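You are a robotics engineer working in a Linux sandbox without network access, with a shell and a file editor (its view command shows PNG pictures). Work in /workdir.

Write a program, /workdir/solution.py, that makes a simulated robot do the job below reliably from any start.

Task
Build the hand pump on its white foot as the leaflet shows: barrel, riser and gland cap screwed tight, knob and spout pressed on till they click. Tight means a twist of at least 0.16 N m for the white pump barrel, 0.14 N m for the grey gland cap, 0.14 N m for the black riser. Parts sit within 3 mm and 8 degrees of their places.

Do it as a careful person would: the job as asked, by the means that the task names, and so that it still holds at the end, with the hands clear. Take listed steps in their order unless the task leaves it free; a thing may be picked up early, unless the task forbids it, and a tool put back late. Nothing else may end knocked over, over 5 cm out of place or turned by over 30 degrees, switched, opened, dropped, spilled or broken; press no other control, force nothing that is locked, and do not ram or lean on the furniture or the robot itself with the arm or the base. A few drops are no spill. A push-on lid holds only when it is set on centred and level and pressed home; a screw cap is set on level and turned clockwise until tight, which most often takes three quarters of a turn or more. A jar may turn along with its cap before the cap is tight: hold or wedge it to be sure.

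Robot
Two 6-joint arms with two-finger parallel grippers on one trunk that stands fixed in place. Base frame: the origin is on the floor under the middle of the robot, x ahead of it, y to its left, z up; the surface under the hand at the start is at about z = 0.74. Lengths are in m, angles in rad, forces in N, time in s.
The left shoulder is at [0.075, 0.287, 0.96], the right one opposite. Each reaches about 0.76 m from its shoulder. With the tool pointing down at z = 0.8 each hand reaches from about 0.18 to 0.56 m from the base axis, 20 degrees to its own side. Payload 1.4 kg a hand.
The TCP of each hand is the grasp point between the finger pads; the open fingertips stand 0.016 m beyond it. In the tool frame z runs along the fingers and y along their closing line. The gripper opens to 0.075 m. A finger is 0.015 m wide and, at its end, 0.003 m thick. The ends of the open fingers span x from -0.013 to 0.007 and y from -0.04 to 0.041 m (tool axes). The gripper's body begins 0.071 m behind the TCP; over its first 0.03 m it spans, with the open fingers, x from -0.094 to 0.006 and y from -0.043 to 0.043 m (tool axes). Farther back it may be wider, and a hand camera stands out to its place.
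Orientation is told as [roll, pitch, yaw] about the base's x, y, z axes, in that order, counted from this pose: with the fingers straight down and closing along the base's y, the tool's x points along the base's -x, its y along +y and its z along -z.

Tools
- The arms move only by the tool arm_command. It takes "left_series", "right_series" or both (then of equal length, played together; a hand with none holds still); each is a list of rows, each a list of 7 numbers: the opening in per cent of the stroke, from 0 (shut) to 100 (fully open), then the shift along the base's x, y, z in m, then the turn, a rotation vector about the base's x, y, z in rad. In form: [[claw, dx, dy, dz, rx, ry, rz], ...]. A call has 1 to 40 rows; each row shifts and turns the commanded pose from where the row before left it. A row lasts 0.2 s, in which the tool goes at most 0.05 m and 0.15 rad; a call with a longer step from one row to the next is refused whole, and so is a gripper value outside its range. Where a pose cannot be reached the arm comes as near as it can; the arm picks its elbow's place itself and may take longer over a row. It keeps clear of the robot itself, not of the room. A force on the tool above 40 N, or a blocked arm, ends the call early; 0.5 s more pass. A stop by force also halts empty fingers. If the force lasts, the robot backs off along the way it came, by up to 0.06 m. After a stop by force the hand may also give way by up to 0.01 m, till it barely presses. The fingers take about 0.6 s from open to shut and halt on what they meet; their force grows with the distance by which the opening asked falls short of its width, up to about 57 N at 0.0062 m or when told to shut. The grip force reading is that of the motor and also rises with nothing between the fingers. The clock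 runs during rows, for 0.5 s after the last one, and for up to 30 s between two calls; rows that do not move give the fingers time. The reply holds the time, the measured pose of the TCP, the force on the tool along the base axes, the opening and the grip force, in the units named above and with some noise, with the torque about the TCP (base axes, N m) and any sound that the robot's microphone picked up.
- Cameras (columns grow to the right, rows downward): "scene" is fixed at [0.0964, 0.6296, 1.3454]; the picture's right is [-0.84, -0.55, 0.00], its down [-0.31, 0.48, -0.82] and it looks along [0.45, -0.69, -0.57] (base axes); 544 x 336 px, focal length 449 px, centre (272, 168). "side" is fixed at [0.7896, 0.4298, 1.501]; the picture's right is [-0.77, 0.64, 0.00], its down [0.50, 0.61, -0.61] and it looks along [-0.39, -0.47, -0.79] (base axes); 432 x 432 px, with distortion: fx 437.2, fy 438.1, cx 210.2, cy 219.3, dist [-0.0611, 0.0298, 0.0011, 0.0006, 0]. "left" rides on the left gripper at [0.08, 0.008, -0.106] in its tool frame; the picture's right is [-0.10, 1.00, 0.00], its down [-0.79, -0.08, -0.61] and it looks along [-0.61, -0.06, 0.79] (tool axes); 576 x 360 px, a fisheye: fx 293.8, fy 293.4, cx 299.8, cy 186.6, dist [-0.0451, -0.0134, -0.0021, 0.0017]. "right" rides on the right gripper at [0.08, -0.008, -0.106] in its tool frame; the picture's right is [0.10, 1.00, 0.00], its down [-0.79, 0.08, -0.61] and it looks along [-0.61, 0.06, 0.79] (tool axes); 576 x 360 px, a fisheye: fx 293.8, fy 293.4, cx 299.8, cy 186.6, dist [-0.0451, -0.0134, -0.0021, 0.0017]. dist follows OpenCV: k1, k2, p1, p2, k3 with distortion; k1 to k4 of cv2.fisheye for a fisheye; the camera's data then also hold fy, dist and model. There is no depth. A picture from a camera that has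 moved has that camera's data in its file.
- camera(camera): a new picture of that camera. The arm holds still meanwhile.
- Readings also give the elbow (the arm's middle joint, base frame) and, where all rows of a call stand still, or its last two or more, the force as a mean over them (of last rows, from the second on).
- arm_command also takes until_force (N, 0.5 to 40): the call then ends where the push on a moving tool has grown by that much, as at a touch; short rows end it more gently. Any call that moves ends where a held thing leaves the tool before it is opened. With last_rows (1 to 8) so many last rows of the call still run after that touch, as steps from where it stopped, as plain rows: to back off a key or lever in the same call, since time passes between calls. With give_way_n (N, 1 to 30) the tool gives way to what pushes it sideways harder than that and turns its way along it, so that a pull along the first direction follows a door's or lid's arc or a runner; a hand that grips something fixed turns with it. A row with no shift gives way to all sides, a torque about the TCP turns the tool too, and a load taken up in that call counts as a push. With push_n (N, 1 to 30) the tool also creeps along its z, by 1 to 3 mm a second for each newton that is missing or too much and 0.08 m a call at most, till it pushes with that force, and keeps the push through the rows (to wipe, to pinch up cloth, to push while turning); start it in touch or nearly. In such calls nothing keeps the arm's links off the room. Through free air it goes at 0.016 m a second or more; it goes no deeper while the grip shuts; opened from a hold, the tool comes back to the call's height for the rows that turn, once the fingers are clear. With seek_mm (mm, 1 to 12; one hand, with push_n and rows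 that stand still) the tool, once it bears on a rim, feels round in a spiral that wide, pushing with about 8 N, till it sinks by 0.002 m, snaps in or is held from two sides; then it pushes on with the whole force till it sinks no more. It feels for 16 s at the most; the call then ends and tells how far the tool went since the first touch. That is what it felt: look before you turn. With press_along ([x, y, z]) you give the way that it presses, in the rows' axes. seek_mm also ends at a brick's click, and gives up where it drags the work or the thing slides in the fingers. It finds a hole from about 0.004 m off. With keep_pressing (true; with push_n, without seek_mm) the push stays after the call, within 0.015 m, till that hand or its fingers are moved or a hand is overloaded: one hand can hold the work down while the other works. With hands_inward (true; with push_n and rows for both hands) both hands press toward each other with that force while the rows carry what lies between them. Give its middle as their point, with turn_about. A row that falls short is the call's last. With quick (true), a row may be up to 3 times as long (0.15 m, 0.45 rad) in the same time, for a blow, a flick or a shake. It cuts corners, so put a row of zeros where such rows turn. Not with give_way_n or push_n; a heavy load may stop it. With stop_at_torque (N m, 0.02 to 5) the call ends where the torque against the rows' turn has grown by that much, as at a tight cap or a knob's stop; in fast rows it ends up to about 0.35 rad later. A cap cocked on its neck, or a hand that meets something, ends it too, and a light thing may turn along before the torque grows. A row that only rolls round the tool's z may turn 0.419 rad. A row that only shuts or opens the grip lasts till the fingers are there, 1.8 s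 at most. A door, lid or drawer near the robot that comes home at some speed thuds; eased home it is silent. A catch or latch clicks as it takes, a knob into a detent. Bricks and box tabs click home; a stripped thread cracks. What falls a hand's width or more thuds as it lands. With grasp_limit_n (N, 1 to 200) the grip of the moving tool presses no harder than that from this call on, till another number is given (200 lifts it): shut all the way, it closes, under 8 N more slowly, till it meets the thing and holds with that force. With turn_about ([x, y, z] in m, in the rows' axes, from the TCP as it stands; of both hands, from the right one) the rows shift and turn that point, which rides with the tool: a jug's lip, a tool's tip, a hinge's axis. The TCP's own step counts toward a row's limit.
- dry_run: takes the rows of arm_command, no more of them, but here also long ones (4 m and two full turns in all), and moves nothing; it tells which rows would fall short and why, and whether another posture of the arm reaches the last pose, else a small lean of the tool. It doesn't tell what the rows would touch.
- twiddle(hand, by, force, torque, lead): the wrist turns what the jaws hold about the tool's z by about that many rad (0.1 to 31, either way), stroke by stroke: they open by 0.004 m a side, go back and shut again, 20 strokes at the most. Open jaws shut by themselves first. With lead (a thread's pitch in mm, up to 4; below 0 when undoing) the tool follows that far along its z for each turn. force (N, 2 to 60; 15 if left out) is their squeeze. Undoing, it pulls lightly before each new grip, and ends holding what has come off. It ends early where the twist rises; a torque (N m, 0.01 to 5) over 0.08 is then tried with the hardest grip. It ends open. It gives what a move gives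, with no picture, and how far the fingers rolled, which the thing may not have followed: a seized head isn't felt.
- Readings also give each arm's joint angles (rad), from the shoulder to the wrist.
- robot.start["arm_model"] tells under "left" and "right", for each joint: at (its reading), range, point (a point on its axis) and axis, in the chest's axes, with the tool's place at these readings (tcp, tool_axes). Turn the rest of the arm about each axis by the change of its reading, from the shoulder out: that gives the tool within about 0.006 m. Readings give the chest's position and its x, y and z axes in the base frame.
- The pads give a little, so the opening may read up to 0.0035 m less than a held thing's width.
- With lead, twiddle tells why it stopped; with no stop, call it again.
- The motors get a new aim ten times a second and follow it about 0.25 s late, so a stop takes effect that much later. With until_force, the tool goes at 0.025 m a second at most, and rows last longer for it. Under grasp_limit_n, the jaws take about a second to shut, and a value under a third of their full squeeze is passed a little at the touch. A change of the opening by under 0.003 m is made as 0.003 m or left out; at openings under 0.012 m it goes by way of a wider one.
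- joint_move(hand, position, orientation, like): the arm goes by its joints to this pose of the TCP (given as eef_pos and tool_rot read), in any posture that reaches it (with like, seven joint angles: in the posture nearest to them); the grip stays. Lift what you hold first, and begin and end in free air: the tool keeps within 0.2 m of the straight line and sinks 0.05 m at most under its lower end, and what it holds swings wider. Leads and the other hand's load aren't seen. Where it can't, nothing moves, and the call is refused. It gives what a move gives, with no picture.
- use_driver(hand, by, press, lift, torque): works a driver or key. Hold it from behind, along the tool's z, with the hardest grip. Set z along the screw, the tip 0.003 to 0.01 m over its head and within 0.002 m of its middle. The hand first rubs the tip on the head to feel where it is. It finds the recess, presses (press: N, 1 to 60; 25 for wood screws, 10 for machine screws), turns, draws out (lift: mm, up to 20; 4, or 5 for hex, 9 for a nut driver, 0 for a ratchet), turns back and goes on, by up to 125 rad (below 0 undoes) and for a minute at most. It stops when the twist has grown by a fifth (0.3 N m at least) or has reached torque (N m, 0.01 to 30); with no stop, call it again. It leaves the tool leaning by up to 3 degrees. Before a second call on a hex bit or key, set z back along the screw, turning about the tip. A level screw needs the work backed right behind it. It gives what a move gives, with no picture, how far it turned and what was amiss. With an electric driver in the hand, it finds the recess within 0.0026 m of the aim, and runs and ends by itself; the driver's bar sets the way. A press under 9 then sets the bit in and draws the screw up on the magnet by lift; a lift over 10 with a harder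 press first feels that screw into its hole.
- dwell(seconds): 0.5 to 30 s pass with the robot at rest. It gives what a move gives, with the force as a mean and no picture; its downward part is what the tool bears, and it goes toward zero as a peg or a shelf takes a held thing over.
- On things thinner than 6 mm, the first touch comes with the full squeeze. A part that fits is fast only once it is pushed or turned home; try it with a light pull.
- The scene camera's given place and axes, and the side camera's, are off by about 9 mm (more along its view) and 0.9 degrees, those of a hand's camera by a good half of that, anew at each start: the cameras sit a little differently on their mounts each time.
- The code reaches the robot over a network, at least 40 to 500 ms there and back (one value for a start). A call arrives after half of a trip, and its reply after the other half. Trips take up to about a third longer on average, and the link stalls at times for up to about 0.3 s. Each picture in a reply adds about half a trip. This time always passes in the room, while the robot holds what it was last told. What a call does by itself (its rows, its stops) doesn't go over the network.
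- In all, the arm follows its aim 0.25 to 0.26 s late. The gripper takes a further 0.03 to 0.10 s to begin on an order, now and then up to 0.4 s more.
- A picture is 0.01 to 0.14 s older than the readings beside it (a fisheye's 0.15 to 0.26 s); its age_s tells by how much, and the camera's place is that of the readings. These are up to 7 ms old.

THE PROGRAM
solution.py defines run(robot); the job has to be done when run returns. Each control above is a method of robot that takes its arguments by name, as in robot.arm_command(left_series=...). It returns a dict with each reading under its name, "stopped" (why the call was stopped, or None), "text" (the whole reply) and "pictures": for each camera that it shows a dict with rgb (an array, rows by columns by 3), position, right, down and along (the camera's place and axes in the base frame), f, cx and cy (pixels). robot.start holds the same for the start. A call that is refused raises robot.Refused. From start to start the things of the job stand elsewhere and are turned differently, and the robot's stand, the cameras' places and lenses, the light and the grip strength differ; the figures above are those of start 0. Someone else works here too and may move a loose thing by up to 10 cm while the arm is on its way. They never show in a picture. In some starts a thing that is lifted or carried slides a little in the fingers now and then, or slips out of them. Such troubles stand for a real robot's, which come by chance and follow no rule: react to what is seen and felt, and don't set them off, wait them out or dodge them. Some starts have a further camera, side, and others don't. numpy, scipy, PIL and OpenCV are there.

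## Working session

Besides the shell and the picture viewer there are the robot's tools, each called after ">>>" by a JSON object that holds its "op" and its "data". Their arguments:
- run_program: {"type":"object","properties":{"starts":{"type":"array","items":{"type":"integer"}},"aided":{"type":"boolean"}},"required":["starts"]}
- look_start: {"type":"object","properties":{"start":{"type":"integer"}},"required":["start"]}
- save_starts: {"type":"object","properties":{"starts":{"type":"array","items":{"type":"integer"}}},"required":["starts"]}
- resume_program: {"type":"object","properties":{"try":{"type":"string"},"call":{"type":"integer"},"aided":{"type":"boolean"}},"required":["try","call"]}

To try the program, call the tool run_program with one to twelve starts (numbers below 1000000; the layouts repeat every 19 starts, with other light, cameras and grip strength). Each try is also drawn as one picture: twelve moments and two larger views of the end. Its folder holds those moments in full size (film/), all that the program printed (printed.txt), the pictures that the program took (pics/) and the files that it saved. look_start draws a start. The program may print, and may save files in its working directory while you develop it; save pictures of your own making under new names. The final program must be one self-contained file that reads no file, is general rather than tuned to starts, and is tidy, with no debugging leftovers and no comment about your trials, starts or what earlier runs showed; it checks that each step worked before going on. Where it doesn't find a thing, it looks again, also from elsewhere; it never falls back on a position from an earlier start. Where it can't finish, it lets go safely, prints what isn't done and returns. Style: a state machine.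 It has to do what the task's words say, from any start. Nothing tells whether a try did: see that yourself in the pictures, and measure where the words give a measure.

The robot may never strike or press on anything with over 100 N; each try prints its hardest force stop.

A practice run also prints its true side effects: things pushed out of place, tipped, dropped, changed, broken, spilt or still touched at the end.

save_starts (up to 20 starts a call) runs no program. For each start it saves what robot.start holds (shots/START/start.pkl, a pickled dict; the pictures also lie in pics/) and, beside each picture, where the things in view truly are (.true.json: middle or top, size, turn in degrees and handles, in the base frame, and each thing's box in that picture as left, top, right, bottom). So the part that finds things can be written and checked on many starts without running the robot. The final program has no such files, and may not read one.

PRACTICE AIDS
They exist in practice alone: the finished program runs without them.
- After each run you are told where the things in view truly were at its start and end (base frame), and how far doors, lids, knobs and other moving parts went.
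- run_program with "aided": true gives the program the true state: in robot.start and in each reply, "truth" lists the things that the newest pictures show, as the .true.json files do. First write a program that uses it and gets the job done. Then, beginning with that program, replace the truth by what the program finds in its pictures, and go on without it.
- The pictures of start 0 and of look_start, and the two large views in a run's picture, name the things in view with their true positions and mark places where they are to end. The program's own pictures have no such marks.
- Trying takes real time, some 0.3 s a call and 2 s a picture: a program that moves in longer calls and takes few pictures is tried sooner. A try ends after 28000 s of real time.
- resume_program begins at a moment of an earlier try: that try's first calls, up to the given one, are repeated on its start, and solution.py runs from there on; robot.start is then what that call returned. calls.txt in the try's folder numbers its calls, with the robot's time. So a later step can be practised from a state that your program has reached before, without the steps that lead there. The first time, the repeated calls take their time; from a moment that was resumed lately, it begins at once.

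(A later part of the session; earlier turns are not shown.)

View /workdir/v/a.png

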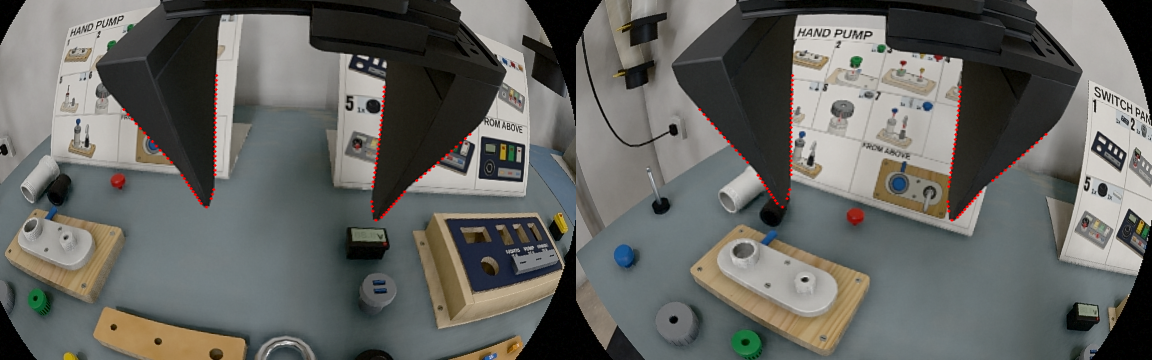

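>>> {"op": "run_program", "data": {"starts": [233,234,235,237,238,247]}}

```text
start 233: the program ran to its end; ended at 2109 s after 858 calls; force stops 0; side effects: none; picture: runs/060_start233/film.png
truly, at the start (base frame, m): green strainer middle [0.536, -0.17, 0.751], turned 66.0 degrees; red inlet valve middle [0.394, -0.018, 0.751], turned 79.0 degrees; yellow outlet valve middle [0.469, 0.024, 0.748], turned 83.0 degrees; pump plunger middle [0.649, 0.034, 0.782], turned -49.0 degrees; white pump barrel middle [0.55, 0.175, 0.764], turned 131.0 degrees; black riser middle [0.44, -0.095, 0.757], turned 7.0 degrees; grey gland cap middle [0.446, 0.169, 0.749], turned 3.0 degrees; blue pump knob middle [0.675, 0.219, 0.753], turned 36.0 degrees; swivel spout middle [0.616, -0.317, 0.748], turned 53.0 degrees; cable cleat middle [0.17, 0.641, 1.209], turned -70.0 degrees; black dust cap middle [0.455, -0.415, 0.75], turned -90.0 degrees; round charger middle [0.535, -0.42, 0.757], turned -90.0 degrees; red blade fuse middle [0.435, -0.497, 0.754], turned -90.0 degrees
truly, at the end (base frame, m): green strainer middle [0.54, 0.02, 0.781], turned 79.0 degrees; red inlet valve middle [0.54, 0.02, 0.79], turned 91.0 degrees; yellow outlet valve middle [0.54, -0.065, 0.782], turned -147.0 degrees; pump plunger middle [0.54, 0.019, 0.853], turned -36.0 degrees; white pump barrel middle [0.54, 0.02, 0.813], turned -73.0 degrees; black riser middle [0.54, -0.065, 0.796], turned -115.0 degrees; grey gland cap middle [0.54, 0.02, 0.852], turned -14.0 degrees; blue pump knob middle [0.54, 0.019, 0.896], turned 14.0 degrees; swivel spout middle [0.519, -0.066, 0.854], turned -88.0 degrees; black dust cap middle [0.455, -0.415, 0.75], turned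 -90.0 degrees; red blade fuse middle [0.435, -0.497, 0.754], turned -90.0 degrees; round charger middle [0.535, -0.42, 0.757], turned -90.0 degrees; blue blade fuse middle [0.435, -0.545, 0.754], turned -90.0 degrees; orange blade fuse middle [0.435, -0.593, 0.754], turned -90.0 degrees; cable cleat middle [0.17, 0.641, 1.209], turned -70.0 degrees; battery voltmeter middle [0.61, -0.42, 0.754], turned -90.0 degrees

start 234: the program ran to its end; ended at 2093 s after 803 calls; force stops 0; side effects: none; picture: runs/060_start234/film.png
truly, at the start (base frame, m): green strainer middle [0.385, 0.028, 0.751], turned -105.0 degrees; red inlet valve middle [0.552, -0.107, 0.751], turned -162.0 degrees; yellow outlet valve middle [0.445, -0.232, 0.751], turned -90.0 degrees; pump plunger middle [0.359, 0.13, 0.782], turned 154.0 degrees; white pump barrel middle [0.473, 0.287, 0.764], turned -138.0 degrees; black riser middle [0.609, 0.002, 0.757], turned -104.0 degrees; grey gland cap middle [0.593, 0.195, 0.749], turned -146.0 degrees; blue pump knob middle [0.377, 0.21, 0.753], turned -162.0 degrees; swivel spout middle [0.448, -0.07, 0.748], turned 151.0 degrees; blue blade fuse middle [0.385, -0.445, 0.754], turned -90.0 degrees; red blade fuse middle [0.385, -0.397, 0.754], turned -90.0 degrees; orange blade fuse middle [0.385, -0.493, 0.754], turned -90.0 degrees; black dust cap middle [0.405, -0.315, 0.75], turned -90.0 degrees; round charger middle [0.485, -0.32, 0.757], turned -90.0 degrees; switch panel fascia middle [0.52, -0.53, 0.782], turned -90.0 degrees; battery voltmeter middle [0.56, -0.32, 0.754], turned -90.0 degrees
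truly, at the end (base frame, m): green strainer middle [0.489, 0.12, 0.781], turned -140.0 degrees; red inlet valve middle [0.489, 0.12, 0.79], turned 65.0 degrees; yellow outlet valve middle [0.49, 0.035, 0.782], turned -46.0 degrees; pump plunger middle [0.49, 0.12, 0.853], turned 168.0 degrees; white pump barrel middle [0.49, 0.12, 0.813], turned 56.0 degrees; black riser middle [0.49, 0.035, 0.796], turned 150.0 degrees; grey gland cap middle [0.49, 0.12, 0.852], turned -162.0 degrees; blue pump knob middle [0.49, 0.12, 0.896], turned -179.0 degrees; swivel spout middle [0.469, 0.035, 0.854], turned -89.0 degrees; red blade fuse middle [0.385, -0.397, 0.754], turned -90.0 degrees; blue blade fuse middle [0.385, -0.445, 0.754], turned -90.0 degrees; black dust cap middle [0.405, -0.315, 0.75], turned -90.0 degrees; orange blade fuse middle [0.385, -0.493, 0.754], turned -90.0 degrees; round charger middle [0.485, -0.32, 0.757], turned -90.0 degrees; switch panel fascia middle [0.52, -0.53, 0.782], turned -90.0 degrees; battery voltmeter middle [0.56, -0.32, 0.754], turned -90.0 degrees

start 235: the program ran to its end; ended at 1769 s after 767 calls; force stops 0; side effects: none; picture: runs/060_start235/film.png
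truly, at the start (base frame, m): green strainer middle [0.336, 0.142, 0.751], turned -60.0 degrees; red inlet valve middle [0.492, -0.273, 0.751], turned 139.0 degrees; yellow outlet valve middle [0.496, -0.22, 0.751], turned 95.0 degrees; pump plunger middle [0.446, 0.142, 0.782], turned 13.0 degrees; white pump barrel middle [0.532, 0.225, 0.764], turned -169.0 degrees; black riser middle [0.591, 0.005, 0.757], turned -103.0 degrees; grey gland cap middle [0.605, -0.104, 0.749], turned -161.0 degrees; blue pump knob middle [0.594, 0.101, 0.753], turned 176.0 degrees; swivel spout middle [0.354, -0.232, 0.748], turned -77.0 degrees; black dust cap middle [0.405, -0.415, 0.75], turned -90.0 degrees; round charger middle [0.485, -0.42, 0.757], turned -90.0 degrees; red blade fuse middle [0.385, -0.497, 0.754], turned -90.0 degrees; battery voltmeter middle [0.56, -0.42, 0.754], turned -90.0 degrees
truly, at the end (base frame, m): green strainer middle [0.489, 0.02, 0.781], turned -59.0 degrees; red inlet valve middle [0.489, 0.02, 0.79], turned -175.0 degrees; yellow outlet valve middle [0.491, -0.066, 0.782], turned 120.0 degrees; pump plunger middle [0.49, 0.02, 0.853], turned 7.0 degrees; white pump barrel middle [0.49, 0.02, 0.813], turned 71.0 degrees; black riser middle [0.49, -0.065, 0.796], turned -79.0 degrees; grey gland cap middle [0.49, 0.02, 0.852], turned -152.0 degrees; blue pump knob middle [0.49, 0.02, 0.896], turned 161.0 degrees; swivel spout middle [0.469, -0.066, 0.854], turned -88.0 degrees; black dust cap middle [0.405, -0.415, 0.75], turned -90.0 degrees; red blade fuse middle [0.385, -0.497, 0.754], turned -90.0 degrees; round charger middle [0.485, -0.42, 0.757], turned -90.0 degrees; blue blade fuse middle [0.385, -0.545, 0.754], turned -90.0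 degrees; battery voltmeter middle [0.56, -0.42, 0.754], turned -90.0 degrees; orange blade fuse middle [0.385, -0.593, 0.754], turned -90.0 degrees; switch panel fascia middle [0.52, -0.63, 0.782], turned -90.0 degrees

start 237: the program ran to its end; ended at 1803 s after 739 calls; force stops 0; side effects: none; picture: runs/060_start237/film.png
truly, at the start (base frame, m): green strainer middle [0.391, 0.133, 0.751], turned 96.0 degrees; red inlet valve middle [0.629, -0.108, 0.751], turned -143.0 degrees; yellow outlet valve middle [0.379, 0.191, 0.751], turned -105.0 degrees; pump plunger middle [0.505, 0.33, 0.782], turned -65.0 degrees; white pump barrel middle [0.569, 0.052, 0.764], turned 92.0 degrees; black riser middle [0.334, -0.162, 0.757], turned -120.0 degrees; grey gland cap middle [0.405, 0.277, 0.749], turned -166.0 degrees; blue pump knob middle [0.573, 0.379, 0.753], turned -156.0 degrees; swivel spout middle [0.523, -0.106, 0.748], turned -63.0 degrees; black dust cap middle [0.405, -0.315, 0.75], turned -90.0 degrees; round charger middle [0.485, -0.32, 0.757], turned -90.0 degrees; red blade fuse middle [0.385, -0.397, 0.754], turned -90.0 degrees; battery voltmeter middle [0.56, -0.32, 0.754], turned -90.0 degrees
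truly, at the end (base frame, m): green strainer middle [0.49, 0.119, 0.781], turned 95.0 degrees; red inlet valve middle [0.491, 0.119, 0.79], turned -115.0 degrees; yellow outlet valve middle [0.49, 0.035, 0.782], turned -124.0 degrees; pump plunger middle [0.49, 0.119, 0.853], turned -95.0 degrees; white pump barrel middle [0.49, 0.12, 0.813], turned -148.0 degrees; black riser middle [0.49, 0.035, 0.796], turned -90.0 degrees; grey gland cap middle [0.49, 0.12, 0.852], turned 150.0 degrees; blue pump knob middle [0.49, 0.119, 0.896], turned 160.0 degrees; swivel spout middle [0.469, 0.035, 0.854], turned -92.0 degrees; red blade fuse middle [0.385, -0.397, 0.754], turned -90.0 degrees; blue blade fuse middle [0.385, -0.445, 0.754], turned -90.0 degrees; black dust cap middle [0.405, -0.315, 0.75], turned -90.0 degrees; orange blade fuse middle [0.385, -0.493, 0.754], turned -90.0 degrees; round charger middle [0.485, -0.32, 0.757], turned -90.0 degrees; switch panel fascia middle [0.52, -0.53, 0.782], turned -90.0 degrees; battery voltmeter middle [0.56, -0.32, 0.754], turned -90.0 degrees

start 238: the program ran to its end; ended at 2704 s after 928 calls; force stops 0; side effects: none; picture: runs/060_start238/film.png
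truly, at the start (base frame, m): green strainer middle [0.478, 0.181, 0.751], turned -125.0 degrees; red inlet valve middle [0.361, -0.202, 0.751], turned 127.0 degrees; yellow outlet valve middle [0.566, -0.277, 0.751], turned -45.0 degrees; pump plunger middle [0.631, -0.072, 0.782], turned 137.0 degrees; white pump barrel middle [0.652, 0.088, 0.764], turned -28.0 degrees; black riser middle [0.535, 0.004, 0.757], turned 93.0 degrees; grey gland cap middle [0.373, -0.046, 0.749], turned -130.0 degrees; blue pump knob middle [0.406, 0.045, 0.753], turned 102.0 degrees; swivel spout middle [0.578, -0.108, 0.748], turned -99.0 degrees; black dust cap middle [0.405, -0.515, 0.75], turned -90.0 degrees; round charger middle [0.485, -0.52, 0.757], turned -90.0 degrees; battery voltmeter middle [0.56, -0.52, 0.754], turned -90.0 degrees
truly, at the end (base frame, m): green strainer middle [0.49, -0.08, 0.781], turned -171.0 degrees; yellow outlet valve middle [0.489, -0.165, 0.782], turned -118.0 degrees; pump plunger middle [0.49, -0.08, 0.853], turned 136.0 degrees; white pump barrel middle [0.49, -0.08, 0.813], turned 31.0 degrees; black riser middle [0.49, -0.165, 0.796], turned -48.0 degrees; grey gland cap middle [0.49, -0.08, 0.852], turned -150.0 degrees; blue pump knob middle [0.49, -0.08, 0.896], turned 87.0 degrees; swivel spout middle [0.469, -0.166, 0.854], turned -88.0 degrees; black dust cap middle [0.405, -0.515, 0.75], turned -90.0 degrees; round charger middle [0.485, -0.52, 0.757], turned -90.0 degrees; red blade fuse middle [0.385, -0.597, 0.754], turned -90.0 degrees; battery voltmeter middle [0.56, -0.52, 0.754], turned -90.0 degrees; blue blade fuse middle [0.385, -0.645, 0.754], turned -90.0 degrees; orange blade fuse middle [0.385, -0.693, 0.754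], turned -90.0 degrees

start 247: the program ran to its end; ended at 1929 s after 799 calls; force stops 0; side effects: none; picture: runs/060_start247/film.png
truly, at the start (base frame, m): green strainer middle [0.4, 0.004, 0.751], turned -174.0 degrees; red inlet valve middle [0.641, -0.006, 0.751], turned 86.0 degrees; yellow outlet valve middle [0.353, -0.081, 0.751], turned 117.0 degrees; pump plunger middle [0.505, 0.302, 0.782], turned 104.0 degrees; white pump barrel middle [0.611, 0.179, 0.764], turned 178.0 degrees; black riser middle [0.603, 0.107, 0.757], turned 15.0 degrees; grey gland cap middle [0.37, 0.091, 0.749], turned 141.0 degrees; blue pump knob middle [0.383, 0.243, 0.753], turned 179.0 degrees; swivel spout middle [0.399, -0.29, 0.748], turned 17.0 degrees; black dust cap middle [0.405, -0.365, 0.75], turned -90.0 degrees; round charger middle [0.485, -0.37, 0.757], turned -90.0 degrees; red blade fuse middle [0.385, -0.447, 0.754], turned -90.0 degrees; battery voltmeter middle [0.56, -0.37, 0.754], turned -90.0 degrees; blue blade fuse middle [0.385, -0.495, 0.754], turned -90.0 degrees
truly, at the end (base frame, m): green strainer middle [0.49, 0.07, 0.781], turned -160.0 degrees; red inlet valve middle [0.489, 0.07, 0.79], turned 84.0 degrees; yellow outlet valve middle [0.49, -0.015, 0.782], turned 120.0 degrees; pump plunger middle [0.491, 0.07, 0.853], turned 70.0 degrees; white pump barrel middle [0.49, 0.07, 0.813], turned 65.0 degrees; black riser middle [0.49, -0.015, 0.796], turned 139.0 degrees; grey gland cap middle [0.49, 0.07, 0.852], turned 122.0 degrees; blue pump knob middle [0.49, 0.07, 0.896], turned 161.0 degrees; swivel spout middle [0.469, -0.015, 0.854], turned -91.0 degrees; black dust cap middle [0.405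, -0.365, 0.75], turned -90.0 degrees; red blade fuse middle [0.385, -0.447, 0.754], turned -90.0 degrees; round charger middle [0.485, -0.37, 0.757], turned -90.0 degrees; blue blade fuse middle [0.385, -0.495, 0.754], turned -90.0 degrees; orange blade fuse middle [0.385, -0.543, 0.754], turned -90.0 degrees; battery voltmeter middle [0.56, -0.37, 0.754], turned -90.0 degrees; switch panel fascia middle [0.52, -0.58, 0.782], turned -90.0 degrees
```

```bash
cd /workdir && for d in runs/060_*; do echo $d $(wc -c < $d/printed.txt); done
```

```text
runs/060_start233 0
runs/060_start234 0
runs/060_start235 0
runs/060_start237 0
runs/060_start238 0
runs/060_start247 0
```

View /workdir/runs/060_start238/film.png

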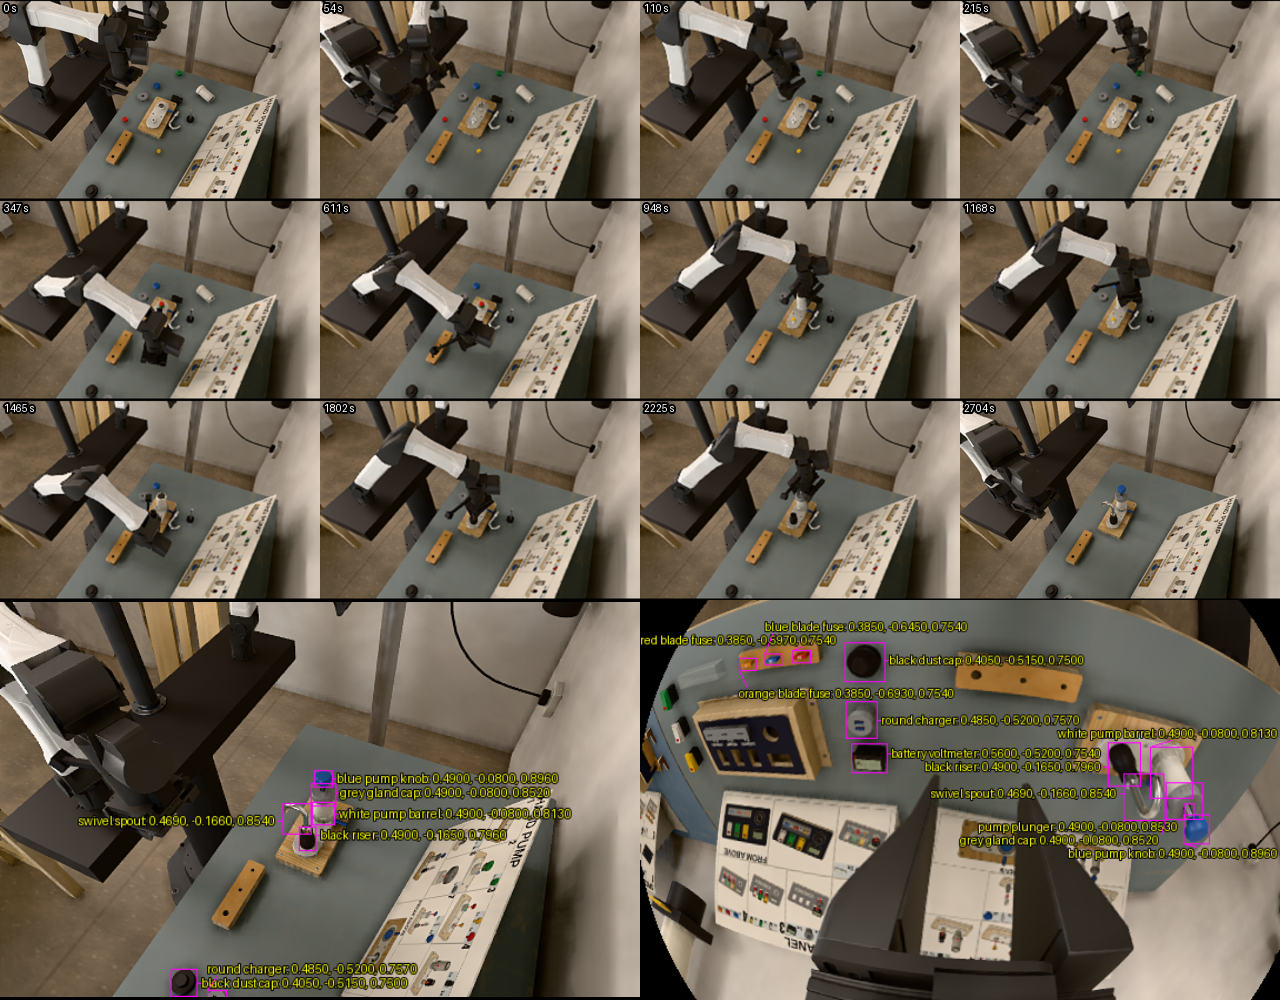

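>>> {"op": "run_program", "data": {"starts": [239,240,241,242,243,244]}}

```text
start 239: the program ran to its end; ended at 1839 s after 769 calls; force stops 0; side effects: none; picture: runs/061_start239/film.png
truly, at the start (base frame, m): green strainer middle [0.385, 0.03, 0.751], turned -149.0 degrees; red inlet valve middle [0.528, -0.22, 0.751], turned 83.0 degrees; yellow outlet valve middle [0.342, -0.018, 0.751], turned -104.0 degrees; pump plunger middle [0.581, 0.318, 0.782], turned 8.0 degrees; white pump barrel middle [0.595, 0.187, 0.764], turned 117.0 degrees; black riser middle [0.392, -0.223, 0.757], turned -43.0 degrees; grey gland cap middle [0.588, -0.043, 0.749], turned -113.0 degrees; blue pump knob middle [0.411, 0.296, 0.753], turned -61.0 degrees; swivel spout middle [0.367, -0.105, 0.748], turned -46.0 degrees; black dust cap middle [0.405, -0.315, 0.75], turned -90.0 degrees; round charger middle [0.485, -0.32, 0.757], turned -90.0 degrees; red blade fuse middle [0.385, -0.397, 0.754], turned -90.0 degrees; battery voltmeter middle [0.56, -0.32, 0.754], turned -90.0 degrees; blue blade fuse middle [0.385, -0.445, 0.754], turned -90.0 degrees; orange blade fuse middle [0.385, -0.493, 0.754], turned -90.0 degrees
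truly, at the end (base frame, m): green strainer middle [0.489, 0.12, 0.781], turned -180.0 degrees; red inlet valve middle [0.49, 0.12, 0.79], turned 114.0 degrees; yellow outlet valve middle [0.49, 0.035, 0.782], turned -88.0 degrees; pump plunger middle [0.49, 0.12, 0.853], turned -10.0 degrees; white pump barrel middle [0.49, 0.12, 0.813], turned 90.0 degrees; black riser middle [0.49, 0.035, 0.796], turned -174.0 degrees; grey gland cap middle [0.49, 0.12, 0.852], turned -130.0 degrees; blue pump knob middle [0.49, 0.121, 0.896], turned -92.0 degrees; swivel spout middle [0.469, 0.034, 0.854], turned -88.0 degrees; red blade fuse middle [0.385, -0.397, 0.754], turned -90.0 degrees; blue blade fuse middle [0.385, -0.445, 0.754], turned -90.0 degrees; black dust cap middle [0.405, -0.315, 0.75], turned -90.0 degrees; orange blade fuse middle [0.385, -0.493, 0.754], turned -90.0 degrees; round charger middle [0.485, -0.32, 0.757], turned -90.0 degrees; switch panel fascia middle [0.52, -0.53, 0.782], turned -90.0 degrees; battery voltmeter middle [0.56, -0.32, 0.754], turned -90.0 degrees

start 240: the program ran to its end; ended at 2065 s after 796 calls; force stops 0; side effects: none; picture: runs/061_start240/film.png
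truly, at the start (base frame, m): green strainer middle [0.326, 0.199, 0.751], turned -123.0 degrees; red inlet valve middle [0.37, 0.047, 0.751], turned -2.0 degrees; yellow outlet valve middle [0.371, 0.116, 0.751], turned -24.0 degrees; pump plunger middle [0.413, 0.238, 0.782], turned 143.0 degrees; white pump barrel middle [0.462, 0.379, 0.764], turned -176.0 degrees; black riser middle [0.536, -0.032, 0.757], turned -177.0 degrees; grey gland cap middle [0.521, 0.305, 0.749], turned -8.0 degrees; blue pump knob middle [0.604, 0.268, 0.753], turned 113.0 degrees; swivel spout middle [0.547, -0.166, 0.748], turned 5.0 degrees; black dust cap middle [0.405, -0.265, 0.75], turned -90.0 degrees; round charger middle [0.485, -0.27, 0.757], turned -90.0 degrees; red blade fuse middle [0.385, -0.347, 0.754], turned -90.0 degrees; blue blade fuse middle [0.385, -0.395, 0.754], turned -90.0 degrees; battery voltmeter middle [0.56, -0.27, 0.754], turned -90.0 degrees
truly, at the end (base frame, m): green strainer middle [0.489, 0.169, 0.781], turned -120.0 degrees; red inlet valve middle [0.489, 0.17, 0.79], turned -32.0 degrees; yellow outlet valve middle [0.49, 0.085, 0.782], turned -92.0 degrees; pump plunger middle [0.489, 0.17, 0.853], turned 127.0 degrees; white pump barrel middle [0.49, 0.17, 0.813], turned -105.0 degrees; black riser middle [0.49, 0.085, 0.796], turned -135.0 degrees; grey gland cap middle [0.49, 0.17, 0.852], turned -23.0 degrees; blue pump knob middle [0.489, 0.17, 0.896], turned 98.0 degrees; swivel spout middle [0.469, 0.084, 0.854], turned -87.0 degrees; blue blade fuse middle [0.385, -0.395, 0.754], turned -90.0 degrees; red blade fuse middle [0.385, -0.347, 0.754], turned -90.0 degrees; orange blade fuse middle [0.385, -0.443, 0.754], turned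 -90.0 degrees; black dust cap middle [0.405, -0.265, 0.75], turned -90.0 degrees; round charger middle [0.485, -0.27, 0.757], turned -90.0 degrees; switch panel fascia middle [0.52, -0.48, 0.782], turned -90.0 degrees; battery voltmeter middle [0.56, -0.27, 0.754], turned -90.0 degrees

start 241: the program ran to its end; ended at 1912 s after 821 calls; force stops 0; side effects: none; picture: runs/061_start241/film.png
truly, at the start (base frame, m): green strainer middle [0.534, -0.209, 0.751], turned 112.0 degrees; red inlet valve middle [0.654, -0.075, 0.751], turned -120.0 degrees; yellow outlet valve middle [0.578, -0.365, 0.751], turned 70.0 degrees; pump plunger middle [0.451, -0.042, 0.782], turned -66.0 degrees; white pump barrel middle [0.65, 0.079, 0.764], turned -102.0 degrees; black riser middle [0.612, -0.205, 0.757], turned 148.0 degrees; grey gland cap middle [0.5, 0.167, 0.749], turned -91.0 degrees; blue pump knob middle [0.453, 0.238, 0.753], turned 27.0 degrees; swivel spout middle [0.368, -0.313, 0.746], turned 117.0 degrees; black dust cap middle [0.455, -0.415, 0.75], turned -90.0 degrees; round charger middle [0.535, -0.42, 0.757], turned -90.0 degrees; red blade fuse middle [0.435, -0.497, 0.754], turned -90.0 degrees; blue blade fuse middle [0.435, -0.545, 0.754], turned -90.0 degrees; battery voltmeter middle [0.61, -0.42, 0.754], turned -90.0 degrees
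truly, at the end (base frame, m): green strainer middle [0.54, 0.02, 0.781], turned 126.0 degrees; red inlet valve middle [0.54, 0.02, 0.79], turned -105.0 degrees; yellow outlet valve middle [0.54, -0.065, 0.782], turned 90.0 degrees; pump plunger middle [0.541, 0.02, 0.853], turned -51.0 degrees; white pump barrel middle [0.54, 0.02, 0.813], turned 132.0 degrees; black riser middle [0.54, -0.065, 0.796], turned -69.0 degrees; grey gland cap middle [0.54, 0.02, 0.852], turned -107.0 degrees; blue pump knob middle [0.54, 0.02, 0.896], turned 11.0 degrees; swivel spout middle [0.519, -0.065, 0.854], turned -91.0 degrees; black dust cap middle [0.455, -0.415, 0.75], turned -90.0 degrees; red blade fuse middle [0.435, -0.497, 0.754], turned -90.0 degrees; blue blade fuse middle [0.435, -0.545, 0.754], turned -90.0 degrees; round charger middle [0.535, -0.42, 0.757], turned -90.0 degrees; orange blade fuse middle [0.435, -0.593, 0.754], turned -90.0 degrees; battery voltmeter middle [0.61, -0.42, 0.754], turned -90.0 degrees; switch panel fascia middle [0.57, -0.63, 0.782], turned -90.0 degrees

start 242: the program ran to its end; ended at 1701 s after 731 calls; force stops 0; side effects: none; picture: runs/061_start242/film.png
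truly, at the start (base frame, m): green strainer middle [0.35, 0.399, 0.751], turned -105.0 degrees; red inlet valve middle [0.536, -0.201, 0.751], turned -128.0 degrees; yellow outlet valve middle [0.465, -0.137, 0.751], turned 96.0 degrees; pump plunger middle [0.491, 0.33, 0.782], turned 21.0 degrees; white pump barrel middle [0.637, 0.181, 0.764], turned 139.0 degrees; black riser middle [0.541, -0.093, 0.757], turned -148.0 degrees; grey gland cap middle [0.395, 0.069, 0.749], turned 43.0 degrees; blue pump knob middle [0.381, 0.342, 0.753], turned 98.0 degrees; swivel spout middle [0.383, -0.229, 0.748], turned -52.0 degrees; blue blade fuse middle [0.385, -0.445, 0.754], turned -90.0 degrees; red blade fuse middle [0.385, -0.397, 0.754], turned -90.0 degrees; orange blade fuse middle [0.385, -0.493, 0.754], turned -90.0 degrees; black dust cap middle [0.405, -0.315, 0.75], turned -90.0 degrees; round charger middle [0.485, -0.32, 0.757], turned -90.0 degrees; switch panel fascia middle [0.52, -0.53, 0.782], turned -90.0 degrees; battery voltmeter middle [0.56, -0.32, 0.754], turned -90.0 degrees
truly, at the end (base frame, m): green strainer middle [0.49, 0.121, 0.781], turned 152.0 degrees; yellow outlet valve middle [0.49, 0.035, 0.782], turned 94.0 degrees; pump plunger middle [0.49, 0.12, 0.853], turned -8.0 degrees; white pump barrel middle [0.49, 0.12, 0.813], turned -119.0 degrees; black riser middle [0.49, 0.035, 0.796], turned -80.0 degrees; grey gland cap middle [0.49, 0.12, 0.852], turned 30.0 degrees; blue pump knob middle [0.49, 0.12, 0.896], turned 72.0 degrees; swivel spout middle [0.469, 0.035, 0.854], turned -91.0 degrees; red blade fuse middle [0.385, -0.397, 0.754], turned -90.0 degrees; blue blade fuse middle [0.385, -0.445, 0.754], turned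 -90.0 degrees; black dust cap middle [0.405, -0.315, 0.75], turned -90.0 degrees; orange blade fuse middle [0.385, -0.493, 0.754], turned -90.0 degrees; round charger middle [0.485, -0.32, 0.757], turned -90.0 degrees; switch panel fascia middle [0.52, -0.53, 0.782], turned -90.0 degrees; battery voltmeter middle [0.56, -0.32, 0.754], turned -90.0 degrees

start 243: the program ran to its end; ended at 2148 s after 760 calls; force stops 0; side effects: none; picture: runs/061_start243/film.png
truly, at the start (base frame, m): green strainer middle [0.505, 0.284, 0.751], turned 20.0 degrees; red inlet valve middle [0.582, 0.044, 0.751], turned -175.0 degrees; yellow outlet valve middle [0.331, 0.031, 0.751], turned 40.0 degrees; pump plunger middle [0.349, 0.105, 0.782], turned -158.0 degrees; white pump barrel middle [0.612, 0.308, 0.764], turned 168.0 degrees; black riser middle [0.588, 0.129, 0.757], turned 77.0 degrees; grey gland cap middle [0.523, 0.409, 0.749], turned -70.0 degrees; blue pump knob middle [0.443, 0.284, 0.753], turned -12.0 degrees; swivel spout middle [0.638, -0.077, 0.748], turned 119.0 degrees; black dust cap middle [0.405, -0.265, 0.75], turned -90.0 degrees; round charger middle [0.485, -0.27, 0.757], turned -90.0 degrees; red blade fuse middle [0.385, -0.347, 0.754], turned -90.0 degrees
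truly, at the end (base frame, m): green strainer middle [0.489, 0.17, 0.781], turned 3.0 degrees; red inlet valve middle [0.49, 0.171, 0.79], turned -161.0 degrees; yellow outlet valve middle [0.49, 0.085, 0.782], turned -21.0 degrees; pump plunger middle [0.49, 0.169, 0.853], turned -142.0 degrees; white pump barrel middle [0.49, 0.17, 0.813], turned -117.0 degrees; black riser middle [0.49, 0.085, 0.796], turned 113.0 degrees; grey gland cap middle [0.49, 0.17, 0.852], turned -99.0 degrees; blue pump knob middle [0.49, 0.169, 0.896], turned -26.0 degrees; swivel spout middle [0.469, 0.086, 0.854], turned -92.0 degrees; blue blade fuse middle [0.385, -0.395, 0.754], turned -90.0 degrees; red blade fuse middle [0.385, -0.347, 0.754], turned -90.0 degrees; orange blade fuse middle [0.385, -0.443, 0.754], turned -90.0 degrees; black dust cap middle [0.405, -0.265, 0.75], turned -90.0 degrees; round charger middle [0.485, -0.27, 0.757], turned -90.0 degrees; switch panel fascia middle [0.52, -0.48, 0.782], turned -90.0 degrees; battery voltmeter middle [0.56, -0.27, 0.754], turned -90.0 degrees

start 244: the program ran to its end; ended at 1935 s after 754 calls; force stops 0; side effects: none; picture: runs/061_start244/film.png
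truly, at the start (base frame, m): green strainer middle [0.625, -0.055, 0.751], turned 97.0 degrees; red inlet valve middle [0.382, -0.039, 0.751], turned -109.0 degrees; yellow outlet valve middle [0.583, 0.075, 0.751], turned -171.0 degrees; pump plunger middle [0.381, 0.33, 0.782], turned -115.0 degrees; white pump barrel middle [0.616, 0.257, 0.764], turned 12.0 degrees; black riser middle [0.378, 0.067, 0.757], turned 72.0 degrees; grey gland cap middle [0.435, 0.237, 0.749], turned -175.0 degrees; blue pump knob middle [0.519, 0.204, 0.753], turned -166.0 degrees; swivel spout middle [0.465, -0.168, 0.748], turned 62.0 degrees; black dust cap middle [0.405, -0.365, 0.75], turned -90.0 degrees; round charger middle [0.485, -0.37, 0.757], turned -90.0 degrees; red blade fuse middle [0.385, -0.447, 0.754], turned -90.0 degrees; battery voltmeter middle [0.56, -0.37, 0.754], turned -90.0 degrees
truly, at the end (base frame, m): green strainer middle [0.49, 0.07, 0.781], turned 111.0 degrees; red inlet valve middle [0.489, 0.071, 0.79], turned -19.0 degrees; yellow outlet valve middle [0.491, -0.016, 0.782], turned 178.0 degrees; pump plunger middle [0.49, 0.07, 0.853], turned -143.0 degrees; white pump barrel middle [0.49, 0.07, 0.813], turned 165.0 degrees; black riser middle [0.49, -0.015, 0.796], turned 152.0 degrees; grey gland cap middle [0.49, 0.07, 0.852], turned 154.0 degrees; blue pump knob middle [0.49, 0.07, 0.896], turned 178.0 degrees; swivel spout middle [0.469, -0.016, 0.854], turned -88.0 degrees; red blade fuse middle [0.385, -0.447, 0.754], turned -90.0 degrees; black dust cap middle [0.405, -0.365, 0.75], turned -90.0 degrees; blue blade fuse middle [0.385, -0.495, 0.754], turned -90.0 degrees; round charger middle [0.485, -0.37, 0.757], turned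 -90.0 degrees; orange blade fuse middle [0.385, -0.543, 0.754], turned -90.0 degrees; battery voltmeter middle [0.56, -0.37, 0.754], turned -90.0 degrees; switch panel fascia middle [0.52, -0.58, 0.782], turned -90.0 degrees
```

```bash
cd /workdir && for d in runs/061_*; do echo $d $(wc -c < $d/printed.txt); done; cmp solution.py final_v5.py && echo same; cp -r src src_v55; cut -d' ' -f4- runs/060_start238/calls.txt | sort | uniq -c
```

```text
runs/061_start239 0
runs/061_start240 0
runs/061_start241 0
runs/061_start242 0
runs/061_start243 0
runs/061_start244 0
same
    785 arm_command
    143 camera
```

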